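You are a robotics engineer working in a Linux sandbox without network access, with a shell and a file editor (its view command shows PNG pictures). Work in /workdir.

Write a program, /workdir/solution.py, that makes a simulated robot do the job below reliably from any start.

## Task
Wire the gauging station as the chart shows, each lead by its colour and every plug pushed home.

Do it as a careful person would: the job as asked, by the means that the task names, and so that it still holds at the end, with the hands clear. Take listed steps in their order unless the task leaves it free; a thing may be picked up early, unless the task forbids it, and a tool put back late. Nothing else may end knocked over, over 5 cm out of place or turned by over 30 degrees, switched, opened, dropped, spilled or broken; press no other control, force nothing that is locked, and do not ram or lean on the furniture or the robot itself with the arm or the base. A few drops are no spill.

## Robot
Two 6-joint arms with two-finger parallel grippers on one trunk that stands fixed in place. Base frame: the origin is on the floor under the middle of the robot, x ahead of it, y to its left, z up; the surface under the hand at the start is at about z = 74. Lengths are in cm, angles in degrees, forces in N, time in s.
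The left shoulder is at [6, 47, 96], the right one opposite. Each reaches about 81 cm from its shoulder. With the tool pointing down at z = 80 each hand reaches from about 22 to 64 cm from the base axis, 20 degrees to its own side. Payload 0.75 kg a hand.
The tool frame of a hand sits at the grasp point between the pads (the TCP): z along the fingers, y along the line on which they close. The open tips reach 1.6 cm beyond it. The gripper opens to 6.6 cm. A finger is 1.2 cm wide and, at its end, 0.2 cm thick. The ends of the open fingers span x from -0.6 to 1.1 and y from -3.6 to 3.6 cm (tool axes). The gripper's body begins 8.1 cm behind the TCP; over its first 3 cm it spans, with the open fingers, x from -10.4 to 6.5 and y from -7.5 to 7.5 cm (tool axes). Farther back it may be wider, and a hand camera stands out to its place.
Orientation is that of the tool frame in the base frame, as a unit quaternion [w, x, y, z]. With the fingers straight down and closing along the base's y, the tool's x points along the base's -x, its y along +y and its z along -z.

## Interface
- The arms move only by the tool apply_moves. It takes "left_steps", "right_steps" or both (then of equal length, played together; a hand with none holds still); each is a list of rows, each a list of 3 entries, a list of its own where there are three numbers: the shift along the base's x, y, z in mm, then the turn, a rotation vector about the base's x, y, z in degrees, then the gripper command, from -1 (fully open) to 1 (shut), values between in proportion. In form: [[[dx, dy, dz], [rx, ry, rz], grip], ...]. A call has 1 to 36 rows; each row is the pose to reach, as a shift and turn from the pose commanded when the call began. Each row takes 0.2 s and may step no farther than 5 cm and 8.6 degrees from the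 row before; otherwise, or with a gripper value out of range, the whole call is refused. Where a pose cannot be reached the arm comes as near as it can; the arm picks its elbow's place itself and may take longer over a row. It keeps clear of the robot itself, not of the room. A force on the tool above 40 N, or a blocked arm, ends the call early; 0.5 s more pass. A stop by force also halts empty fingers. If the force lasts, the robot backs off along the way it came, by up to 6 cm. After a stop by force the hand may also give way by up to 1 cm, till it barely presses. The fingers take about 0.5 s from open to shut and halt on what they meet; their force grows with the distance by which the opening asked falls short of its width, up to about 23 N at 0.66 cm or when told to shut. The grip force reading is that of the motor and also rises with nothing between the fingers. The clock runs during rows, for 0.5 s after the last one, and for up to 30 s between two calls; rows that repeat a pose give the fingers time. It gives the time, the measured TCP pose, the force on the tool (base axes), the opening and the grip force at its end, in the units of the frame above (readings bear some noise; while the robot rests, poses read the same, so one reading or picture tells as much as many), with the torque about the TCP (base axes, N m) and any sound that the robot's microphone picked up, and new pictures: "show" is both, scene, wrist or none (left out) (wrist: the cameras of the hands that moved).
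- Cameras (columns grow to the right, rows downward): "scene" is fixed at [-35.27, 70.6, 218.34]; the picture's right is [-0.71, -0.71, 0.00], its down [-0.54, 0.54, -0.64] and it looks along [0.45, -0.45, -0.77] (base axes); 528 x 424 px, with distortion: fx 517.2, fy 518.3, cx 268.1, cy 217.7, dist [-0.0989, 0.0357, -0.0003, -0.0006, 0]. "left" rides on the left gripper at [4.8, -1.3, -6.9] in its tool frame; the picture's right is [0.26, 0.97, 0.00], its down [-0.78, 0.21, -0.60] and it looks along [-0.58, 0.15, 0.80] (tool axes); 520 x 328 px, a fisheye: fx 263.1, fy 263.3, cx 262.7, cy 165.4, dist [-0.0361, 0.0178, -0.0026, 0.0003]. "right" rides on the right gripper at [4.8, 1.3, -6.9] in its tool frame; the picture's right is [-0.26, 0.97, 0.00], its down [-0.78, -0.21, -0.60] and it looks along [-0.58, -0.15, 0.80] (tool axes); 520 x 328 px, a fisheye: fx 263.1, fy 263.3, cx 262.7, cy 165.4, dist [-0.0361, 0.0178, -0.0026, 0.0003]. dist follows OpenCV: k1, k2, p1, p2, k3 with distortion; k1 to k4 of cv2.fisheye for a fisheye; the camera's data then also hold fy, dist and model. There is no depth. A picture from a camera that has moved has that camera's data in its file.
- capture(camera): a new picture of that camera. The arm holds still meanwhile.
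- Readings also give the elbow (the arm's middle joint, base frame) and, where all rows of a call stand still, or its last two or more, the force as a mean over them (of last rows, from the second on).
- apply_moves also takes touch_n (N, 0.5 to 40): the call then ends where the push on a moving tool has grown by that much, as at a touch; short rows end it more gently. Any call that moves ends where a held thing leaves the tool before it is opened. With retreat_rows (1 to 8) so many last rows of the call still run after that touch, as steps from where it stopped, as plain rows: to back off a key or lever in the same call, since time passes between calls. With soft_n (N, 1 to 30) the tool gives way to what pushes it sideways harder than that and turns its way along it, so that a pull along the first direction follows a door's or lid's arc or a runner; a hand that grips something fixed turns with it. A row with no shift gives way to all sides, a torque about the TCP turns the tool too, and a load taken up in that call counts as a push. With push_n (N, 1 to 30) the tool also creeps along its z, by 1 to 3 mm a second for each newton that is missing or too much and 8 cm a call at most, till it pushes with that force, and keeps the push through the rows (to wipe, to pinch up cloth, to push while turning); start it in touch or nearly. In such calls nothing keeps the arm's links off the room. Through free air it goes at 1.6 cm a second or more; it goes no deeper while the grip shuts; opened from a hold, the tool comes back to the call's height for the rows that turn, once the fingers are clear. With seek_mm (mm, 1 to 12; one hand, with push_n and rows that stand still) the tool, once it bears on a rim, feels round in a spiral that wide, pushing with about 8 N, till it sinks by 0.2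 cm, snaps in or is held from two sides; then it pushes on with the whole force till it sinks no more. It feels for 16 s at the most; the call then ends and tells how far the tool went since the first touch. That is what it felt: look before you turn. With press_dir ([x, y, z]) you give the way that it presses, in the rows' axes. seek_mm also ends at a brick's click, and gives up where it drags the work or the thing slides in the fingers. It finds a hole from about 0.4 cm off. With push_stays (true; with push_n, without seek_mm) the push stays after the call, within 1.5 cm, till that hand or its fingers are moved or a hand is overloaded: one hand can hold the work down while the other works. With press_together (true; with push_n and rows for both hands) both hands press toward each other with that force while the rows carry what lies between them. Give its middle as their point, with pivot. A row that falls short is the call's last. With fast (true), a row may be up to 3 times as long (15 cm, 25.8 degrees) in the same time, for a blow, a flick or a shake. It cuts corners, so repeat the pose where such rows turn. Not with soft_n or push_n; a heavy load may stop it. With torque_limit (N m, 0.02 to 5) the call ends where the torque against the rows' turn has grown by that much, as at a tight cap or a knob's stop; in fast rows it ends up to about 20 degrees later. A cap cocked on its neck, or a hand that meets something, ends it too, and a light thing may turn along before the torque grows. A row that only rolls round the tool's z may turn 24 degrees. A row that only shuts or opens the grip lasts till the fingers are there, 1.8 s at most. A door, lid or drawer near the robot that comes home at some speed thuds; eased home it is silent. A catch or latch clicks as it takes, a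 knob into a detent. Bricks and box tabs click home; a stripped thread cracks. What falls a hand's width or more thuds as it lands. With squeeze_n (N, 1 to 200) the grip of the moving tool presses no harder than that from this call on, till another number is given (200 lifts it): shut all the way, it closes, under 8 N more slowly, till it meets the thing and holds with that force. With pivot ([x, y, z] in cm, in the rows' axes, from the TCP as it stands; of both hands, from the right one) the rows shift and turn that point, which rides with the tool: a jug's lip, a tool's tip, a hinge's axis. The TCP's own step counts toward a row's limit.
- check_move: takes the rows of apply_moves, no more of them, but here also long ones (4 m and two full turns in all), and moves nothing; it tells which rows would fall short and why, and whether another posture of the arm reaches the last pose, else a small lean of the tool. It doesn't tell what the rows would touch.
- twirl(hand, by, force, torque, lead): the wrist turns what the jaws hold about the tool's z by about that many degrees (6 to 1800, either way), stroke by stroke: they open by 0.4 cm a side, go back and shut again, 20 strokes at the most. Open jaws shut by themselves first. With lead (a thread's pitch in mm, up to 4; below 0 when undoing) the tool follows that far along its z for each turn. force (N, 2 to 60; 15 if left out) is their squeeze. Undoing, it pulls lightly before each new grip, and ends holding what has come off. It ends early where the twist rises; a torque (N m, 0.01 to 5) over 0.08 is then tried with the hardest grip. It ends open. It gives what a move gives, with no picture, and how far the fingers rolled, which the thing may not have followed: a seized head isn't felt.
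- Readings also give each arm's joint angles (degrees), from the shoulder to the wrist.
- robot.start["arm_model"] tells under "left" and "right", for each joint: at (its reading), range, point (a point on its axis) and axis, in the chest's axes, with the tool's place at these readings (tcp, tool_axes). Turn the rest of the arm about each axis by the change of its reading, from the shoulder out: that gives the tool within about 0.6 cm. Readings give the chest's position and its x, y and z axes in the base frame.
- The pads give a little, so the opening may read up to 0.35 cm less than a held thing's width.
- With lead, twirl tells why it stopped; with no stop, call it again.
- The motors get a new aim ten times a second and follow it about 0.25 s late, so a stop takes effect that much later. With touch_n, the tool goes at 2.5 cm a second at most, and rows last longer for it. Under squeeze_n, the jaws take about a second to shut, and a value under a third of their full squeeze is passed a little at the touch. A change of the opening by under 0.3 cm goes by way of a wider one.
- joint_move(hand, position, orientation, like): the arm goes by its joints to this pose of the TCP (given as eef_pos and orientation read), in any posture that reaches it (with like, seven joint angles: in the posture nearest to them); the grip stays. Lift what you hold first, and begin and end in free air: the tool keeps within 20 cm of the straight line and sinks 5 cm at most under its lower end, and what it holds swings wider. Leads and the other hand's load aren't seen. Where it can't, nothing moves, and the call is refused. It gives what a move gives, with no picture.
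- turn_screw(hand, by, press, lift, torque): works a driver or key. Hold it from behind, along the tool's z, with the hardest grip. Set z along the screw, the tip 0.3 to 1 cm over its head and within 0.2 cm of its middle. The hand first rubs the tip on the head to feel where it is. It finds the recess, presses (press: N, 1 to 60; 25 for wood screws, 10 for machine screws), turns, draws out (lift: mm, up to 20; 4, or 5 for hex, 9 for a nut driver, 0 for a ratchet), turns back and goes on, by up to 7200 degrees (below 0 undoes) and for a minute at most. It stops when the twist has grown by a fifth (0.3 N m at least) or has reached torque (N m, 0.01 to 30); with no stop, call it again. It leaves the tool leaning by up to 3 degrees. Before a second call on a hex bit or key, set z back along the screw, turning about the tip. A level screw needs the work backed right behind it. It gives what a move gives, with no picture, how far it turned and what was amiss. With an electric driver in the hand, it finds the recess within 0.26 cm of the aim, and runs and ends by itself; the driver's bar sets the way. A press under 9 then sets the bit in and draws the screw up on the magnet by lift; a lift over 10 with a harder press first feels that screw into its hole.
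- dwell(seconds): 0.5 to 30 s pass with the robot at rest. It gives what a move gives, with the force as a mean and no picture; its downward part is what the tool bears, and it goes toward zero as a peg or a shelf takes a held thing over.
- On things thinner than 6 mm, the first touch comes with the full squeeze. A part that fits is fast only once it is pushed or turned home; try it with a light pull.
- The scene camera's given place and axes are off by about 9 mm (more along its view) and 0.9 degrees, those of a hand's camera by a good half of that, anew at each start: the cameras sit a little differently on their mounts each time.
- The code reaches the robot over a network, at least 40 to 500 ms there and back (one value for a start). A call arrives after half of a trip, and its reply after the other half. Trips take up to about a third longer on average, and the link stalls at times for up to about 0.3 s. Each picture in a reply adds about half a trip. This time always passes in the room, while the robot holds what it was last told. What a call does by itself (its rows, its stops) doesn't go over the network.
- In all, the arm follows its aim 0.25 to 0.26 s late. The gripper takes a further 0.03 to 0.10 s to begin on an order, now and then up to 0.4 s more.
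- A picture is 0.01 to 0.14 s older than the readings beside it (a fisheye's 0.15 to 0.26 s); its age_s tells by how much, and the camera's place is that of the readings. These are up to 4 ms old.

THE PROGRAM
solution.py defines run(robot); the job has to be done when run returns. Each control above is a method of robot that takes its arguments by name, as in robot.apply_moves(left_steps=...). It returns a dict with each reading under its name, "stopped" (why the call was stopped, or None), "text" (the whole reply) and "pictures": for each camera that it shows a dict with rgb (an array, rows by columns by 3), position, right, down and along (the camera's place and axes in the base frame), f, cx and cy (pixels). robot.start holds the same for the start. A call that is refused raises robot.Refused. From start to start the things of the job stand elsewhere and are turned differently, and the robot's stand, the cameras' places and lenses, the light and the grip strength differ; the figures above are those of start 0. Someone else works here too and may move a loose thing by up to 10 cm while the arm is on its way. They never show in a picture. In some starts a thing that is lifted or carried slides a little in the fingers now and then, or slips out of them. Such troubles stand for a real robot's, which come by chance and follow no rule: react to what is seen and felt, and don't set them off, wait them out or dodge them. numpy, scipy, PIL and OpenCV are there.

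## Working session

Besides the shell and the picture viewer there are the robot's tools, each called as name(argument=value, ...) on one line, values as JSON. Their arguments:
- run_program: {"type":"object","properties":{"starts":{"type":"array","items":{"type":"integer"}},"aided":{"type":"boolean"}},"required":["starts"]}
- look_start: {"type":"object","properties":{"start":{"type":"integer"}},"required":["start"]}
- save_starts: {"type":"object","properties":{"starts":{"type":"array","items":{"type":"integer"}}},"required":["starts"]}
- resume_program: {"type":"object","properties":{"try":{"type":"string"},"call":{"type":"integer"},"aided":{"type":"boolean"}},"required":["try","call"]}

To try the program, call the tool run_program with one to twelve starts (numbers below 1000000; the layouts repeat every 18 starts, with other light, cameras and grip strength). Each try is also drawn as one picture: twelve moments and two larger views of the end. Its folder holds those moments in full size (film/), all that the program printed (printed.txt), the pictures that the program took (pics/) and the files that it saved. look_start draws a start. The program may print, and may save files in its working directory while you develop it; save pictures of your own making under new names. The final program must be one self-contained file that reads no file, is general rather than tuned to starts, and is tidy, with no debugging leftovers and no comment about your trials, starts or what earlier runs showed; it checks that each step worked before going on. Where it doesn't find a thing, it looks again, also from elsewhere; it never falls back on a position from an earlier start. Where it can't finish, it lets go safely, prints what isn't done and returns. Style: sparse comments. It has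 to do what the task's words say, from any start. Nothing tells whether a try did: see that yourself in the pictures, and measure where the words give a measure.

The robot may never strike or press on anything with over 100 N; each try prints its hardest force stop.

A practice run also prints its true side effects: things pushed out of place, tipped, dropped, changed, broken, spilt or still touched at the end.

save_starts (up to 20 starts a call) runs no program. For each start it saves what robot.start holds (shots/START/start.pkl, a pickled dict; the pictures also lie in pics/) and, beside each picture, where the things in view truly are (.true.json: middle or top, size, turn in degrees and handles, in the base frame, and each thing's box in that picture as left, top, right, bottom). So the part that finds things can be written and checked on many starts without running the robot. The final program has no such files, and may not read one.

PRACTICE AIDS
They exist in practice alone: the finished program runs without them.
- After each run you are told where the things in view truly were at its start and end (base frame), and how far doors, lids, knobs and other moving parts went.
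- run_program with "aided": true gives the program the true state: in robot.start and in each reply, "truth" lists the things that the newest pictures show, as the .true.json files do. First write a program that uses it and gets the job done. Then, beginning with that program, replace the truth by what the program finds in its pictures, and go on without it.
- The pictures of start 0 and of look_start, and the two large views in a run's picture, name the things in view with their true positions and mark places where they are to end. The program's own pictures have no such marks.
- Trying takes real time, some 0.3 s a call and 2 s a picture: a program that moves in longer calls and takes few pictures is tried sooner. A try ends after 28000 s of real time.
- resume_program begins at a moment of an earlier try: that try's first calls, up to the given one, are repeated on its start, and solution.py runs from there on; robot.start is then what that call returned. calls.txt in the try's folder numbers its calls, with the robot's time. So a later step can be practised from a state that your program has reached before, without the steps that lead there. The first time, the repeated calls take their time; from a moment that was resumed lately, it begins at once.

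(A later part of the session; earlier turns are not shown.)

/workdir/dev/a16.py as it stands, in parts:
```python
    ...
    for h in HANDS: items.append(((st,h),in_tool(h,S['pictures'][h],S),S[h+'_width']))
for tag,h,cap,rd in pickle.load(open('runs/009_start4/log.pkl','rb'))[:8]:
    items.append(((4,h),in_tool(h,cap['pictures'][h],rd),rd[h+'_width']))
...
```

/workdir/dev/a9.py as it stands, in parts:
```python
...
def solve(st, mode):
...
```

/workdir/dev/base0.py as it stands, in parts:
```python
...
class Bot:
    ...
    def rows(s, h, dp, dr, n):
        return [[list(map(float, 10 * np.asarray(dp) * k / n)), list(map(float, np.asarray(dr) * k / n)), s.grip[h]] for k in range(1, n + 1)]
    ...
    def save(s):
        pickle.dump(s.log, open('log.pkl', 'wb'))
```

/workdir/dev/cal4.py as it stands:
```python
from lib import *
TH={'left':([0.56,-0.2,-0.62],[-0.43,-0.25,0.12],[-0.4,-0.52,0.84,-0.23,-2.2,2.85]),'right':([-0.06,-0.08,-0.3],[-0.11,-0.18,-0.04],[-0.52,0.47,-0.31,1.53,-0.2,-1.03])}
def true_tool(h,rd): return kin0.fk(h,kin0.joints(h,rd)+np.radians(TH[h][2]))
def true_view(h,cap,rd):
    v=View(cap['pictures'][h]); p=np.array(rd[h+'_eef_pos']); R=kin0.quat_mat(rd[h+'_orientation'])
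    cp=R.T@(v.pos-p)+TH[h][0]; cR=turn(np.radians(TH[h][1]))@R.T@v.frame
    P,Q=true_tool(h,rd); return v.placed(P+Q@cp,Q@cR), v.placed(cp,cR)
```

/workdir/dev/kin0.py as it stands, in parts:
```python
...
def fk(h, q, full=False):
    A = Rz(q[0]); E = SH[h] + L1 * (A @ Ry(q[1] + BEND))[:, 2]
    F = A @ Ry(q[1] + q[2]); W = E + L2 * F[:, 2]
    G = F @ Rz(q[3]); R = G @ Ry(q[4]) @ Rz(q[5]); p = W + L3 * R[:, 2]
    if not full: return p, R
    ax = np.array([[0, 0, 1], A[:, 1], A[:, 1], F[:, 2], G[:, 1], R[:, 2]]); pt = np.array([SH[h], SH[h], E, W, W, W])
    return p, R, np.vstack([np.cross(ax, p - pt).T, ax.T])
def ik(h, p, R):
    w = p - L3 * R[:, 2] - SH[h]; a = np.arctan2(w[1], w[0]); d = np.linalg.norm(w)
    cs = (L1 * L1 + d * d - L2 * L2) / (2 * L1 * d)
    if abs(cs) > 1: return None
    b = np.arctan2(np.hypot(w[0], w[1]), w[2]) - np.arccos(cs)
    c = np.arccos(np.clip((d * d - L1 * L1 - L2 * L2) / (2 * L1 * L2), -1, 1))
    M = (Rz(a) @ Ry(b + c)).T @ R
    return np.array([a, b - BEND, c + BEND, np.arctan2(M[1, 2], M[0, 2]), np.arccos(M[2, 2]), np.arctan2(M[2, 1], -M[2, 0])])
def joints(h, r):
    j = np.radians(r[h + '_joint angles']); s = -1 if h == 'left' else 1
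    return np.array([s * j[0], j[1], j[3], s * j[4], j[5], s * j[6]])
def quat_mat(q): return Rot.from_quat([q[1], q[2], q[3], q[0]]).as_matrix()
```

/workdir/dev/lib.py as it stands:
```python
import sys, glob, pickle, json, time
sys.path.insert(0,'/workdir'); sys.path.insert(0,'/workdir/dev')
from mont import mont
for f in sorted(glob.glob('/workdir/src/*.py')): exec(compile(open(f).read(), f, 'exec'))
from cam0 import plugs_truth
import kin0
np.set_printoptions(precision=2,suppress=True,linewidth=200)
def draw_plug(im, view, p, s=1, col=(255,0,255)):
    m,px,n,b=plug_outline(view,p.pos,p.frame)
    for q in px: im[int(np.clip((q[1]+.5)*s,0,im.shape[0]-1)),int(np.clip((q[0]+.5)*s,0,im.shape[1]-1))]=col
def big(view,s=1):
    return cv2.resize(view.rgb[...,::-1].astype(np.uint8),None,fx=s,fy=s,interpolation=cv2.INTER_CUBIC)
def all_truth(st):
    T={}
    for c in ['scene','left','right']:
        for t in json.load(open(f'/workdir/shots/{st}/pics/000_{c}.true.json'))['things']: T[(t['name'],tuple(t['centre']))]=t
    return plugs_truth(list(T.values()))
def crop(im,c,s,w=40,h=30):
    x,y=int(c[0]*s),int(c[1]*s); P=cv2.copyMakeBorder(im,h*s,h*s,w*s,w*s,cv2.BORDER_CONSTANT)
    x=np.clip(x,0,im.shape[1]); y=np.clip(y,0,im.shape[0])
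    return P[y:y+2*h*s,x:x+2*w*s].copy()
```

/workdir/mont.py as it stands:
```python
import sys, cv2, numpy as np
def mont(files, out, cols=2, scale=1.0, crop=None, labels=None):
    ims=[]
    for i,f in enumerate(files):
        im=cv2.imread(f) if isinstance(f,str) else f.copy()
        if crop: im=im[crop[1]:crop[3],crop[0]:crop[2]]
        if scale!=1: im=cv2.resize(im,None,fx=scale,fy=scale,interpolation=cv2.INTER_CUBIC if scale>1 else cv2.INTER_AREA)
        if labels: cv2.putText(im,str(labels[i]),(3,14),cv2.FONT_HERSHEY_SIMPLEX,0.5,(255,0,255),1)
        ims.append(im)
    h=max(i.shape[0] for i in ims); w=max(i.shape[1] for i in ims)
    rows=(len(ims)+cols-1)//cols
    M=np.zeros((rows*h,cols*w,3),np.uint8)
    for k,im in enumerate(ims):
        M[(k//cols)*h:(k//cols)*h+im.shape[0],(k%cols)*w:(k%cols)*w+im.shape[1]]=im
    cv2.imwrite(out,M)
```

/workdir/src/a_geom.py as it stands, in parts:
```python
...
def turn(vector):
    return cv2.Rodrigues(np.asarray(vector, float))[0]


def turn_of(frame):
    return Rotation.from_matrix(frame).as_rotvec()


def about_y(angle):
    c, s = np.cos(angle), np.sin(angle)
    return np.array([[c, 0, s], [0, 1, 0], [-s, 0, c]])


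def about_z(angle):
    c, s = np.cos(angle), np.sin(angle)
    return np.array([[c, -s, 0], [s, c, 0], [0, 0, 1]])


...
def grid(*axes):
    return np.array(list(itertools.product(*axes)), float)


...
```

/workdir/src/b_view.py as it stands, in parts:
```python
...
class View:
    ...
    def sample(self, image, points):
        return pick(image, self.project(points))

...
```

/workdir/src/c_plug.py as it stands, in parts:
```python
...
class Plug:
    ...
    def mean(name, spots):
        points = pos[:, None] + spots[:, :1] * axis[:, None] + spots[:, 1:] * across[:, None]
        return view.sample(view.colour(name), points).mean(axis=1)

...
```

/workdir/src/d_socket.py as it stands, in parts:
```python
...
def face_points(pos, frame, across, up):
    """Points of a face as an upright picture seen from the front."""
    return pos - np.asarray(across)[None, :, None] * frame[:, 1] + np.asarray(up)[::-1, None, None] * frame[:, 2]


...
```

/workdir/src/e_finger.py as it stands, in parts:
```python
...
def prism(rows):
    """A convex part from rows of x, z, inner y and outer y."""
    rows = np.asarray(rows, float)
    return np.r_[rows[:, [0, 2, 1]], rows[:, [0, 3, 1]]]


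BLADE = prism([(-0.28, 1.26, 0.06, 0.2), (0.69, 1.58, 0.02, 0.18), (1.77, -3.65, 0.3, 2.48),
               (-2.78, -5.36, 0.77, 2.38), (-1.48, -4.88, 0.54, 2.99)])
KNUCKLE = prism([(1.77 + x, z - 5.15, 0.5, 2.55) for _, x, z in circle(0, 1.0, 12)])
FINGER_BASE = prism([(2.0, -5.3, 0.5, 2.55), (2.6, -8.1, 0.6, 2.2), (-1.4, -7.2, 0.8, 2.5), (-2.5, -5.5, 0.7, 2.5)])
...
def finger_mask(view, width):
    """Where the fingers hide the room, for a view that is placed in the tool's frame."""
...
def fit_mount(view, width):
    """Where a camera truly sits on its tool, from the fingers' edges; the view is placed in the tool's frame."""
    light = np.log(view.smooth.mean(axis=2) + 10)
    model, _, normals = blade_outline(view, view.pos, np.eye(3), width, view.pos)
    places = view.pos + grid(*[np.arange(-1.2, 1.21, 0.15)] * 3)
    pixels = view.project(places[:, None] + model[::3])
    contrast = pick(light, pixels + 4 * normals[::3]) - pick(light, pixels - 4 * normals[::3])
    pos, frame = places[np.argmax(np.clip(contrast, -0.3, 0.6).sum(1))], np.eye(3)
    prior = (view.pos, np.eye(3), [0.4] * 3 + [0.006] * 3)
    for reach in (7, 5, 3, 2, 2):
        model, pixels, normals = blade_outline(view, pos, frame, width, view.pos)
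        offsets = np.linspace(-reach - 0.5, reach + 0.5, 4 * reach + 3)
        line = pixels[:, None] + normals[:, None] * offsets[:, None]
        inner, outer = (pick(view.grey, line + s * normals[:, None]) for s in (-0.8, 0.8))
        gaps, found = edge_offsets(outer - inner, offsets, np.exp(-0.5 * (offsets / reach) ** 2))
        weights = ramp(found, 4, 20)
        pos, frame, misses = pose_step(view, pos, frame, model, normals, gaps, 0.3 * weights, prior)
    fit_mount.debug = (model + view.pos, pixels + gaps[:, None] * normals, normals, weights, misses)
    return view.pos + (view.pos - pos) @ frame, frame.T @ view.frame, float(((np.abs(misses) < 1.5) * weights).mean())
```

```bash
cd /workdir; python3 - <<'E'
import re
s=open('src/e_finger.py').read()
a=s.index('BLADE = prism'); b=s.index('KNUCKLE =')
s=s[:a]+"BLADE = prism([(-0.2, 1.6, 0, 0.2), (0.78, 1.6, 0, 0.17), (1.82, -3.5, 0.5, 2.38), (-2.62, -5.15, 0.66, 2.38)])\n"+s[b:]
s=s.replace("places = view.pos + grid(*[np.arange(-1.2, 1.21, 0.15)] * 3)","across = np.arange(-1.35, 1.36, 0.15)\n    places = view.pos + grid(across, across, np.arange(-2.6, 2.61, 0.2)) @ view.frame.T")
s=s.replace("[0.4] * 3 + [0.006] * 3","[0.6] * 3 + [0.006] * 3").replace("    fit_mount.debug = (model + view.pos, pixels + gaps[:, None] * normals, normals, weights, misses)\n","")
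open('src/e_finger.py','w').write(s)
E
cat > dev/a17.py <<'E'
from lib import *
mv=pickle.load(open('runs/008_start0/moves.pkl','rb'))
h='right'; rows=[]
for _,tag,dp,dr,r in mv:
    q=kin0.joints(h,r); p,R,J=kin0.fk(h,q,True)
    W=np.r_[r[h+'_wrist_force'],100*np.array(r[h+'_torque'])]; tau=J.T@W/100
    if tag=='init': qc=q.copy(); print()
    else: qc=qc+np.linalg.solve(J,np.r_[dp,np.radians(dr)])
    rows.append((tag,np.degrees(qc-q),tau,np.degrees(q)))
for t,l,tau,q in rows[:66:2]: print(t,l,tau)
for seg in (rows[:66],rows[66:]):
    L=np.array([r[1] for r in seg]); T=np.array([r[2] for r in seg])
    for j in range(6):
        k,c=np.polyfit(L[:,j],T[:,j],1); print(j,'k',round(k,2),'Nm/deg; res deg',round(np.std(T[:,j]-k*L[:,j]-c)/abs(k),3),'tau range',np.percentile(T[:,j],[15,85]),'lag',np.percentile(L[:,j],[15,85]))
E
python3 dev/a17.py
```

```text
init [0. 0. 0. 0. 0. 0.] [ 0.08 -1.65 -1.36  0.15 -0.13  0.13]
0.2 [-0.1   0.1  -0.4   0.61  0.1  -0.61] [ 0.39 -0.39  1.33  0.26  0.67  0.07]
0.2 [-0.01  0.   -0.8   0.82  0.3  -0.82] [-0.47  0.19  3.03 -0.18  1.52 -0.08]
0.2 [-0.01  0.   -0.8   0.62  0.2  -0.52] [-0.34  0.15  2.99 -0.17  1.53 -0.09]
0.2 [-0.11  0.3  -1.    0.32  0.29 -0.22] [-0.4   1.17  3.96 -0.18  1.8  -0.11]
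0.2 [-0.31  0.3  -1.    0.62  0.29 -0.73] [-0.23  0.02  2.15  0.09  1.44  0.07]
0.2 [-0.31  0.3  -1.    0.42  0.39 -0.63] [ 0.21  0.39  3.   -0.    1.46 -0.08]
0.2 [-0.51 -0.3  -0.5   0.22  0.19 -0.73] [0.12 0.1  0.62 0.15 0.5  0.08]
0.2 [-0.62 -0.7  -0.1   0.32  0.08 -1.13] [ 0.02  0.17 -1.15  0.07 -0.74  0.06]
0.2 [-0.52 -1.09  0.1   0.32 -0.12 -0.73] [ 0.08  0.56 -2.94  0.13 -1.8   0.14]
0.2 [-0.22 -1.19 -0.   -0.07  0.08  0.07] [ 0.23  0.35 -3.65 -0.11 -2.06 -0.07]
0.2 [-0.22 -1.09 -0.    0.43 -0.12 -0.33] [ 0.04  0.53 -3.02  0.1  -1.75  0.1 ]
0.2 [-0.22 -0.99 -0.    0.03 -0.02 -0.04] [ 0.25 -0.05 -3.39 -0.1  -1.78 -0.05]
0.2 [-0.23 -1.29  0.2  -0.27 -0.02 -0.24] [ 0.29  0.6  -2.73  0.12 -1.77  0.09]
0.2 [-0.43 -1.29  0.1   0.33 -0.13 -0.34] [ 0.15  0.78 -3.   -0.02 -1.78  0.04]
0.2 [-0.23 -1.19  0.19 -0.06 -0.23 -0.35] [ 0.32  0.31 -3.59  0.07 -1.98  0.05]
0.2 [-0.13 -0.99  0.09 -0.45 -0.13  0.14] [ 0.28  0.15 -2.89  0.15 -1.6   0.11]
0.2 [-0.34 -1.09  0.29 -0.45 -0.33  0.04] [ 0.21  0.45 -3.06  0.13 -1.99  0.13]
0.2 [-0.44 -1.09  0.09 -0.05 -0.03 -0.16] [ 0.34  0.86 -2.37  0.17 -1.79  0.1 ]
0.2 [-0.14 -0.59 -0.31  0.45  0.07 -0.26] [-0.21  0.28 -0.61 -0.05 -0.39  0.01]
0.2 [-0.34 -0.19 -0.71  0.85  0.17 -0.77] [-0.02  1.02  2.74  0.03  1.1  -0.05]
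0.2 [-0.14  0.11 -0.81  0.15  0.36  0.04] [ 0.03  0.07  2.32 -0.01  1.17 -0.07]
0.2 [-0.14  0.21 -0.91  0.05  0.46 -0.16] [ 0.6   0.34  3.14  0.12  1.68 -0.1 ]
0.2 [-0.15  0.11 -0.81  0.45  0.36 -0.47] [-0.48  0.45  3.11  0.04  1.51  0.05]
0.2 [-0.15  0.11 -0.91  0.66  0.26 -1.07] [-0.4   0.58  3.64  0.08  1.77  0.06]
0.6 [-0.27  0.01 -0.81  0.68  0.45 -0.5 ] [-0.03  0.75  3.65  0.    1.7  -0.05]
0.6 [-0.09 -0.08 -0.62  0.59  0.23 -0.62] [-0.17  0.65  3.39 -0.12  1.61 -0.09]
0.6 [-0.3  -0.98 -0.12  0.1   0.12 -0.43] [ 0.36  0.19 -3.63  0.22 -2.    0.13]
0.6 [-0.22 -1.07  0.08  0.12  0.   -0.66] [ 0.19  0.28 -3.44  0.12 -1.88  0.12]
0.6 [-0.34 -1.27  0.17 -0.26 -0.1  -0.39] [ 0.28  0.52 -3.4   0.12 -1.92  0.09]
0.6 [-0.26 -1.07  0.16 -0.52 -0.22  0.16] [ 0.51  0.49 -3.31  0.12 -1.85  0.06]
0.6 [ 0.03  0.14 -0.84  0.39  0.38 -0.05] [-0.72  0.1   2.85 -0.27  1.46 -0.12]
0.6 [-0.1   0.14 -0.54  0.31 -0.14  0.02] [-0.44  0.39  3.1  -0.22  1.51 -0.13]
0 k -0.73 Nm/deg; res deg 0.396 tau range [-0.39  0.3 ] lag [-0.4  -0.06]
1 k -0.06 Nm/deg; res deg 6.351 tau range [0.06 0.73] lag [-1.19  0.14]
2 k -6.47 Nm/deg; res deg 0.139 tau range [-3.31  3.3 ] lag [-0.82  0.12]
3 k -0.11 Nm/deg; res deg 1.073 tau range [-0.13  0.14] lag [-0.1   0.62]
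4 k 5.14 Nm/deg; res deg 0.224 tau range [-1.88  1.6 ] lag [-0.13  0.29]
5 k -0.06 Nm/deg; res deg 1.459 tau range [-0.09  0.1 ] lag [-0.75  0.01]
0 k -5.54 Nm/deg; res deg 0.129 tau range [-1.04  1.4 ] lag [-0.31  0.07]
1 k -0.01 Nm/deg; res deg 72.945 tau range [0.1  1.38] lag [-1.78  0.1 ]
2 k -6.03 Nm/deg; res deg 0.322 tau range [-4.06  4.24] lag [-0.14  1.01]
3 k 0.4 Nm/deg; res deg 0.384 tau range [-0.1   0.32] lag [-0.18  0.39]
4 k 5.05 Nm/deg; res deg 0.414 tau range [-3.13  2.66] lag [-0.39  0.19]
5 k -0.11 Nm/deg; res deg 0.555 tau range [-0.05  0.09] lag [-0.7  -0.19]
```

```bash
cd /workdir; cat > dev/a17.py <<'E'
from lib import *
mv=pickle.load(open('runs/008_start0/moves.pkl','rb'))
h='right'
print(mv[3][4])
for n,(_,tag,dp,dr,r) in enumerate(mv):
    p=np.array(r[h+'_eef_pos']); R=kin0.quat_mat(r[h+'_orientation']); q=kin0.ik(h,p,R)
    if tag=='init': pc,Rc=p.copy(),R.copy(); print()
    else: pc=pc+dp; Rc=turn(np.radians(dr))@Rc
    qc=kin0.ik(h,pc,Rc)
    if n<26 or 48<n<66: print(tag,np.degrees(qc-q),p-pc,np.degrees(turn_of(R@Rc.T)),r[h+'_wrist_force'])
E
python3 dev/a17.py
```

```text
{'stopped': None, 't': 8.3, 'right_eef_pos': [43.69, -37.96, 86.02], 'right_orientation': [0.126, 0.005, 0.992, 0.005], 'right_wrist_force': [-5.5, -3.0, 0.8], 'right_torque': [0.01, -0.25, 0.08], 'right_width': 6.59, 'right_gripper_force': 0.0, 'right_joint angles': [15.2, 9.6, 0.0, 120.3, -5.6, 36.2, 19.8], 'right_elbow': [16.5, -44.18, 124.61]}

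init [0. 0. 0. 0. 0. 0.] [0. 0. 0.] [0. 0. 0.] [0.6, 0.7, 4.7]
0.2 [ 0.11 -0.13 -0.28  0.14  0.14 -0.45] [-0.13 -0.14 -0.21] [-0.05  0.24 -0.44] [-5.1, -2.0, 1.5]
0.2 [-0.03  0.02 -0.46  0.55  0.2  -0.64] [-0.2  -0.15 -0.18] [-0.3   0.13 -0.22] [-5.5, -0.2, 1.7]
0.2 [ 0.07  0.08 -0.62  0.39  0.22 -0.16] [-0.28 -0.2  -0.23] [-0.32  0.24  0.03] [-5.5, -3.0, 0.8]
0.2 [-0.01 -0.08 -0.74  0.7   0.2  -0.69] [-0.39 -0.24 -0.39] [-0.5   0.47 -0.19] [-8.8, -3.6, 1.3]
0.2 [ 0.05  0.08 -0.93  0.32  0.42 -0.21] [-0.43 -0.21 -0.36] [-0.28  0.36 -0.02] [-9.2, -2.9, 1.1]
0.2 [ 0.09 -0.1  -0.78  0.36  0.2  -0.4 ] [-0.42 -0.26 -0.42] [-0.35  0.59 -0.23] [-8.8, -3.3, 1.5]
0.2 [-0.17  0.09 -0.84  0.63  0.13 -0.71] [-0.47 -0.15 -0.33] [-0.46  0.48 -0.11] [-7.9, -3.0, -0.4]
0.2 [-0.07  0.15 -0.94  0.18  0.27 -0.14] [-0.49 -0.13 -0.33] [-0.23  0.47  0.06] [-9.5, -3.8, -0.9]
0.2 [-0.05  0.11 -0.81  0.23 -0.08 -0.48] [-0.53 -0.17 -0.32] [-0.28  0.71 -0.27] [-7.1, -2.8, 2.4]
0.2 [-0.27  0.2  -0.98  0.43  0.33 -0.6 ] [-0.52 -0.05 -0.3 ] [-0.3   0.36 -0.02] [-6.2, -2.1, 2.4]
0.2 [-0.22  0.21 -1.05  0.37  0.29 -0.83] [-0.57 -0.09 -0.34] [-0.24  0.47 -0.33] [-8.5, -4.1, 0.1]
0.2 [-0.18  0.24 -1.09  0.17  0.46 -0.39] [-0.53 -0.06 -0.32] [-0.13  0.35 -0.07] [-8.7, -2.0, 0.8]
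0.2 [-0.29 -0.13 -0.72 -0.1   0.17 -0.43] [-0.5   0.08 -0.43] [-0.02  0.69 -0.19] [-9.0, -2.6, 0.0]
0.2 [-0.4  -0.36 -0.52 -0.04  0.17 -0.5 ] [-0.42  0.18 -0.48] [-0.05  0.7  -0.1 ] [-1.6, 0.1, 0.8]
0.2 [-0.39 -0.53 -0.36 -0.02  0.17 -0.4 ] [-0.34  0.19 -0.52] [-0.09  0.71 -0.01] [1.8, -0.3, 0.9]
0.2 [-0.56 -0.73 -0.21  0.12  0.18 -0.93] [-0.29  0.29 -0.58] [-0.08  0.72 -0.26] [3.8, 1.2, -1.6]
0.2 [-0.47 -0.92 -0.05  0.24  0.07 -0.84] [-0.23  0.22 -0.64] [-0.22  0.82 -0.19] [7.8, 2.5, -1.1]
0.2 [-0.45 -1.09 -0.04  0.13 -0.01 -0.65] [-0.28  0.21 -0.76] [-0.25  1.07 -0.1 ] [10.2, 3.2, -4.1]
0.2 [-0.31 -1.22  0.08  0.01 -0.2  -0.44] [-0.27  0.14 -0.81] [-0.27  1.29 -0.12] [11.9, 4.2, -3.9]
0.2 [-0.16 -1.29  0.01 -0.17  0.09  0.15] [-0.22  0.09 -0.86] [-0.22  1.17  0.2 ] [12.1, 3.5, -3.8]
0.2 [-0.19 -1.22 -0.06 -0.41  0.15 -0.08] [-0.26  0.16 -0.85] [ 0.03  1.18 -0.14] [10.6, 3.2, -2.9]
0.2 [-0.21 -1.17  0.07  0.46 -0.22 -0.4 ] [-0.23 -0.01 -0.77] [-0.6   1.18  0.1 ] [10.6, 2.9, -3.8]
0.2 [-0.29 -1.18 -0.02  0.23 -0.07 -0.58] [-0.27  0.08 -0.81] [-0.36  1.18 -0.13] [11.2, 3.1, -3.6]
0.2 [-0.26 -1.11  0.01  0.   -0.11 -0.05] [-0.25  0.11 -0.76] [-0.31  1.17  0.2 ] [10.4, 3.1, -2.2]
0.2 [-0.26 -1.23 -0.09 -0.19  0.27 -0.19] [-0.23  0.17 -0.86] [-0.06  1.06 -0.03] [11.0, 4.0, -3.8]
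0.6 [-0.05 -0.14 -0.6   0.26  0.17 -0.29] [-0.35 -0.11 -0.37] [-0.26  0.5  -0.05] [-4.4, -2.0, 2.0]
0.6 [-0.23 -0.13 -0.76  0.47  0.39 -0.44] [-0.4  -0.04 -0.42] [-0.35  0.4   0.13] [-9.8, -2.7, 0.1]
0.6 [-0.23 -0.02 -0.83  0.59  0.34 -0.79] [-0.43 -0.08 -0.38] [-0.38  0.39 -0.15] [-9.9, -3.4, 0.0]
0.6 [-0.05 -0.1  -0.74  0.42  0.35 -0.53] [-0.36 -0.15 -0.39] [-0.31  0.39 -0.18] [-9.1, -3.1, 0.3]
0.6 [-0.39 -0.78  0.03  0.19 -0.29 -0.97] [-0.27  0.15 -0.54] [-0.22  0.98 -0.46] [2.4, 0.8, -0.8]
0.6 [-0.32 -1.17 -0.11  0.03  0.15 -0.43] [-0.28  0.14 -0.84] [-0.22  1.09 -0.07] [11.5, 4.2, -3.2]
0.6 [-0.25 -1.21 -0.01 -0.03  0.09 -0.5 ] [-0.23  0.12 -0.82] [-0.15  1.1  -0.25] [11.4, 3.5, -4.0]
0.6 [-0.3  -1.12 -0.05  0.12  0.01 -0.74] [-0.25  0.12 -0.78] [-0.19  1.1  -0.34] [11.3, 3.5, -3.2]
0.6 [-0.37 -1.21  0.08 -0.25 -0.06 -0.27] [-0.24  0.24 -0.8 ] [-0.05  1.21 -0.05] [11.3, 3.9, -4.0]
0.6 [-0.32 -1.24  0.02 -0.3   0.05 -0.38] [-0.24  0.22 -0.83] [ 0.04  1.2  -0.24] [11.7, 3.6, -3.9]
0.6 [-0.24 -1.09  0.08 -0.37 -0.14  0.14] [-0.22  0.18 -0.72] [-0.05  1.18  0.12] [11.6, 2.9, -3.6]
0.6 [-0.27 -1.16  0.12 -0.48 -0.18 -0.01] [-0.23  0.22 -0.75] [ 0.06  1.27 -0.07] [11.3, 3.9, -3.6]
0.6 [-0.   -0.52 -0.54  0.21  0.3  -0.19] [-0.33 -0.11 -0.59] [-0.26  0.71 -0.02] [0.8, -0.8, -2.8]
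0.6 [ 0.03  0.07 -0.96  0.52  0.51 -0.31] [-0.41 -0.21 -0.38] [-0.36  0.28  0.06] [-8.3, -4.0, 1.4]
0.6 [-0.03  0.13 -0.81  0.3   0.07 -0.08] [-0.47 -0.16 -0.3 ] [-0.35  0.54  0.15] [-9.4, -3.4, 0.6]
0.6 [-0.11  0.04 -0.7   0.18 -0.07  0.01] [-0.48 -0.09 -0.32] [-0.33  0.67  0.24] [-8.6, -3.5, 0.7]
wait [-0.2  -0.06 -0.56  0.42 -0.16 -0.36] [-0.43 -0.07 -0.32] [-0.43  0.67  0.11] [-7.9, -2.3, 0.7]
```

```bash
cd /workdir; cat > dev/a18.py <<'E'
from cal4 import *
log=pickle.load(open('runs/007_start4/log.pkl','rb'))
V=[]
for tag,h,cap,rd in log:
    v,vt=true_view(h,cap,rd); v.free=v.free*(1-finger_mask(vt,rd[h+'_width'])); V.append(v)
pickle.dump([(v.rgb.astype(np.uint8),v.pos,v.frame) for v in V[:1]],open('/tmp/x.pkl','wb'))
def mosaic(P,normal,power=8):
    acc=0;W=1e-30
    for v in V:
        d=P-v.pos; r=np.linalg.norm(d,axis=-1); w=(v.sample(v.free,P)>0.99)*(np.clip(d@normal/r,0,1)/r*15)**power
        im=v.sample(v.rgb,P); acc=acc+im*w[...,None]; W=W+w
    return (acc/W[...,None])
s=20
P=face_points(np.array([56.5,0,78]),np.eye(3),np.arange(-35,50,1/s),np.arange(-5,9,1/s))
im=(255*(mosaic(P,X)/255)**0.7).astype(np.uint8)[...,::-1].copy()
for y in range(-50,36,1):
    c=int((35-y)*s); cv2.line(im,(c,im.shape[0]-(12 if y%5==0 else 5)),(c,im.shape[0]),(255,0,255),1)
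    if y%5==0: cv2.putText(im,str(y),(c+2,im.shape[0]-8),0,0.4,(255,0,255))
for z in range(74,87):
    r=int((87-z)*s); cv2.line(im,(0,r),(8,r),(255,0,255)); cv2.putText(im,str(z),(9,r+4),0,0.35,(255,0,255))
cv2.imwrite('v/a.png',im); np.save('dev/face.npy',mosaic(P,X))
print([t for t in json.load(open('shots/4/pics/000_scene.true.json'))['things'] if 'chart' in t['name']])
E
python3 dev/a18.py
```

```text
[]
```

View /workdir/v/a.png

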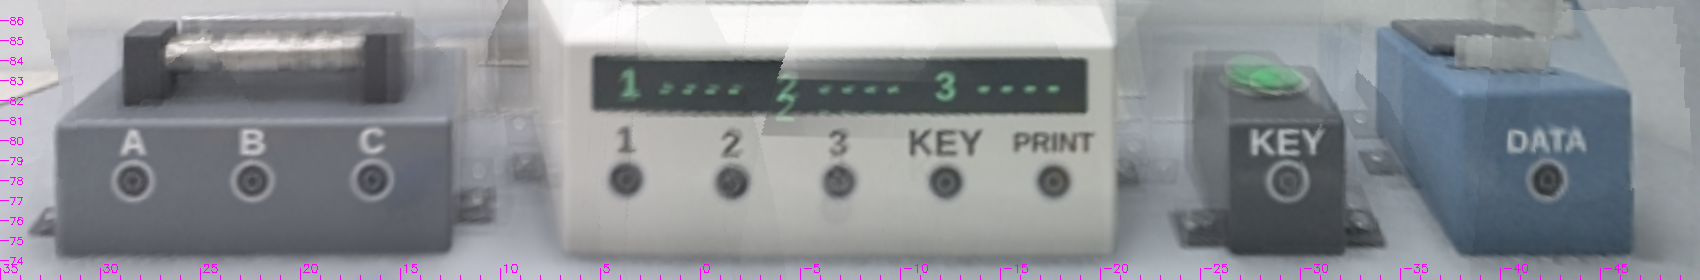

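```bash
cd /workdir; cat > dev/a19.py <<'E'
from cal4 import *
for st in range(18):
    T=[t for c in ('scene','left','right') for t in json.load(open(f'shots/{st}/pics/000_{c}.true.json'))['things'] if 'chart' in t['name']]
    print(st,{k:v for k,v in T[0].items() if k in('centre','turn','size','turn_deg','yaw')} if T and st else T[:1])
log=pickle.load(open('runs/007_start4/log.pkl','rb'))
print([t for e in log for t in e[2]['truth'] if 'chart' in t['name']][0])
E
python3 dev/a19.py
```

```text
0 [{'name': 'wiring chart', 'centre': [76.0, -15.7, 92.3], 'size': [42.0, 19.3, 36.5], 'yaw': -89.0, 'tilt': 0, 'foot_top_z': [74.0, 110.5], 'box': [163, 74, 286, 226]}]
1 []
2 []
3 []
4 []
5 []
6 []
7 []
8 []
9 []
10 []
11 []
12 {'centre': [76.8, -0.8, 92.3], 'size': [42.0, 19.3, 36.5], 'yaw': -100.0}
13 []
14 {'centre': [73.2, -11.0, 92.3], 'size': [42.0, 19.3, 36.5], 'yaw': -80.0}
15 []
16 []
17 []
{'name': 'wiring chart', 'centre': [79.9, -3.0, 92.3], 'size': [42.0, 19.3, 36.5], 'yaw': -91.0, 'tilt': 0, 'foot_top_z': [74.0, 110.5]}
```

```bash
cd /workdir; cat > dev/a19.py <<'E'
from cal4 import *
log=pickle.load(open('runs/007_start4/log.pkl','rb'))+pickle.load(open('runs/009_start4/log.pkl','rb'))[:8]
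V=[]
for tag,h,cap,rd in log:
    v,vt=true_view(h,cap,rd); v.free=v.free*(1-finger_mask(vt,rd[h+'_width'])); V.append(v)
def plane(x,lean,yaw,s):
    F=about_z(np.radians(yaw))@about_y(np.radians(lean))
    return face_points(np.array([79.9,-3,95])+x*about_z(np.radians(yaw))[:,0],F,np.arange(-23,23,1/s),np.arange(-20,20,1/s)),F
def cost(p):
    P,F=plane(*p,3); P=P[15:-15,9:-9]; ims=[];W=[]
    for v in V:
        w=(v.sample(v.free,P)>0.99)
        if w.mean()<0.3: continue
        im=v.sample(v.grey,P); im=im/np.percentile(im[w],80); im=cv2.GaussianBlur(im,(0,0),1.0); ims.append(im-cv2.GaussianBlur(im,(0,0),4)); W.append(cv2.erode(w.astype(np.uint8),np.ones((9,9),np.uint8)))
    ims=np.array(ims);W=np.array(W,float); m=(ims*W).sum(0)/(W.sum(0)+1e-6)
    return (((ims-m)**2*W).sum()/(ims**2*W).sum())
from scipy.optimize import minimize
best=min(((cost((x,l,-1)),(x,l,-1)) for x in np.arange(-4,4,1.) for l in (20,25,30,35)))
r=minimize(cost,best[1],method='Nelder-Mead',options=dict(maxfev=80,initial_simplex=np.array(best[1])+np.r_[np.zeros((1,3)),np.diag([.5,2,1])])); print(best,r.x,r.fun)
s=24; P,F=plane(*r.x,s)
acc=0;W=1e-30
for v in V:
    d=P-v.pos; rr=np.linalg.norm(d,axis=-1); f=(v.sample(v.free,P)>0.99)
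    if f.mean()<0.3: continue
    w=f*(np.clip(d@F[:,0]/rr,0,1)/rr*40)**6; im=v.sample(v.rgb,P); im=im*230/np.percentile(im[f],80); acc=acc+im*w[...,None]; W=W+w
M=np.clip(acc/W[...,None],0,255); np.save('dev/chart.npy',M); im=M.astype(np.uint8)[...,::-1].copy()
for a in range(-22,23):
    c=int((a+23)*s); cv2.line(im,(c,0),(c,8),(255,0,255)); cv2.putText(im,str(a),(c-6,20),0,0.35,(255,0,255))
for a in range(-19,20):
    c=int((20-a)*s); cv2.line(im,(0,c),(8,c),(255,0,255)); cv2.putText(im,str(a),(9,c+4),0,0.35,(255,0,255))
cv2.imwrite('v/a.png',im)
E
time python3 dev/a19.py
```

```text
(np.float64(0.19224260040714064), (np.float64(-3.0), 30, -1)) [-3.38 30.31 -1.42] 0.15647242369910966
real	0m14.348s
user	0m13.518s
sys	0m1.196s
```

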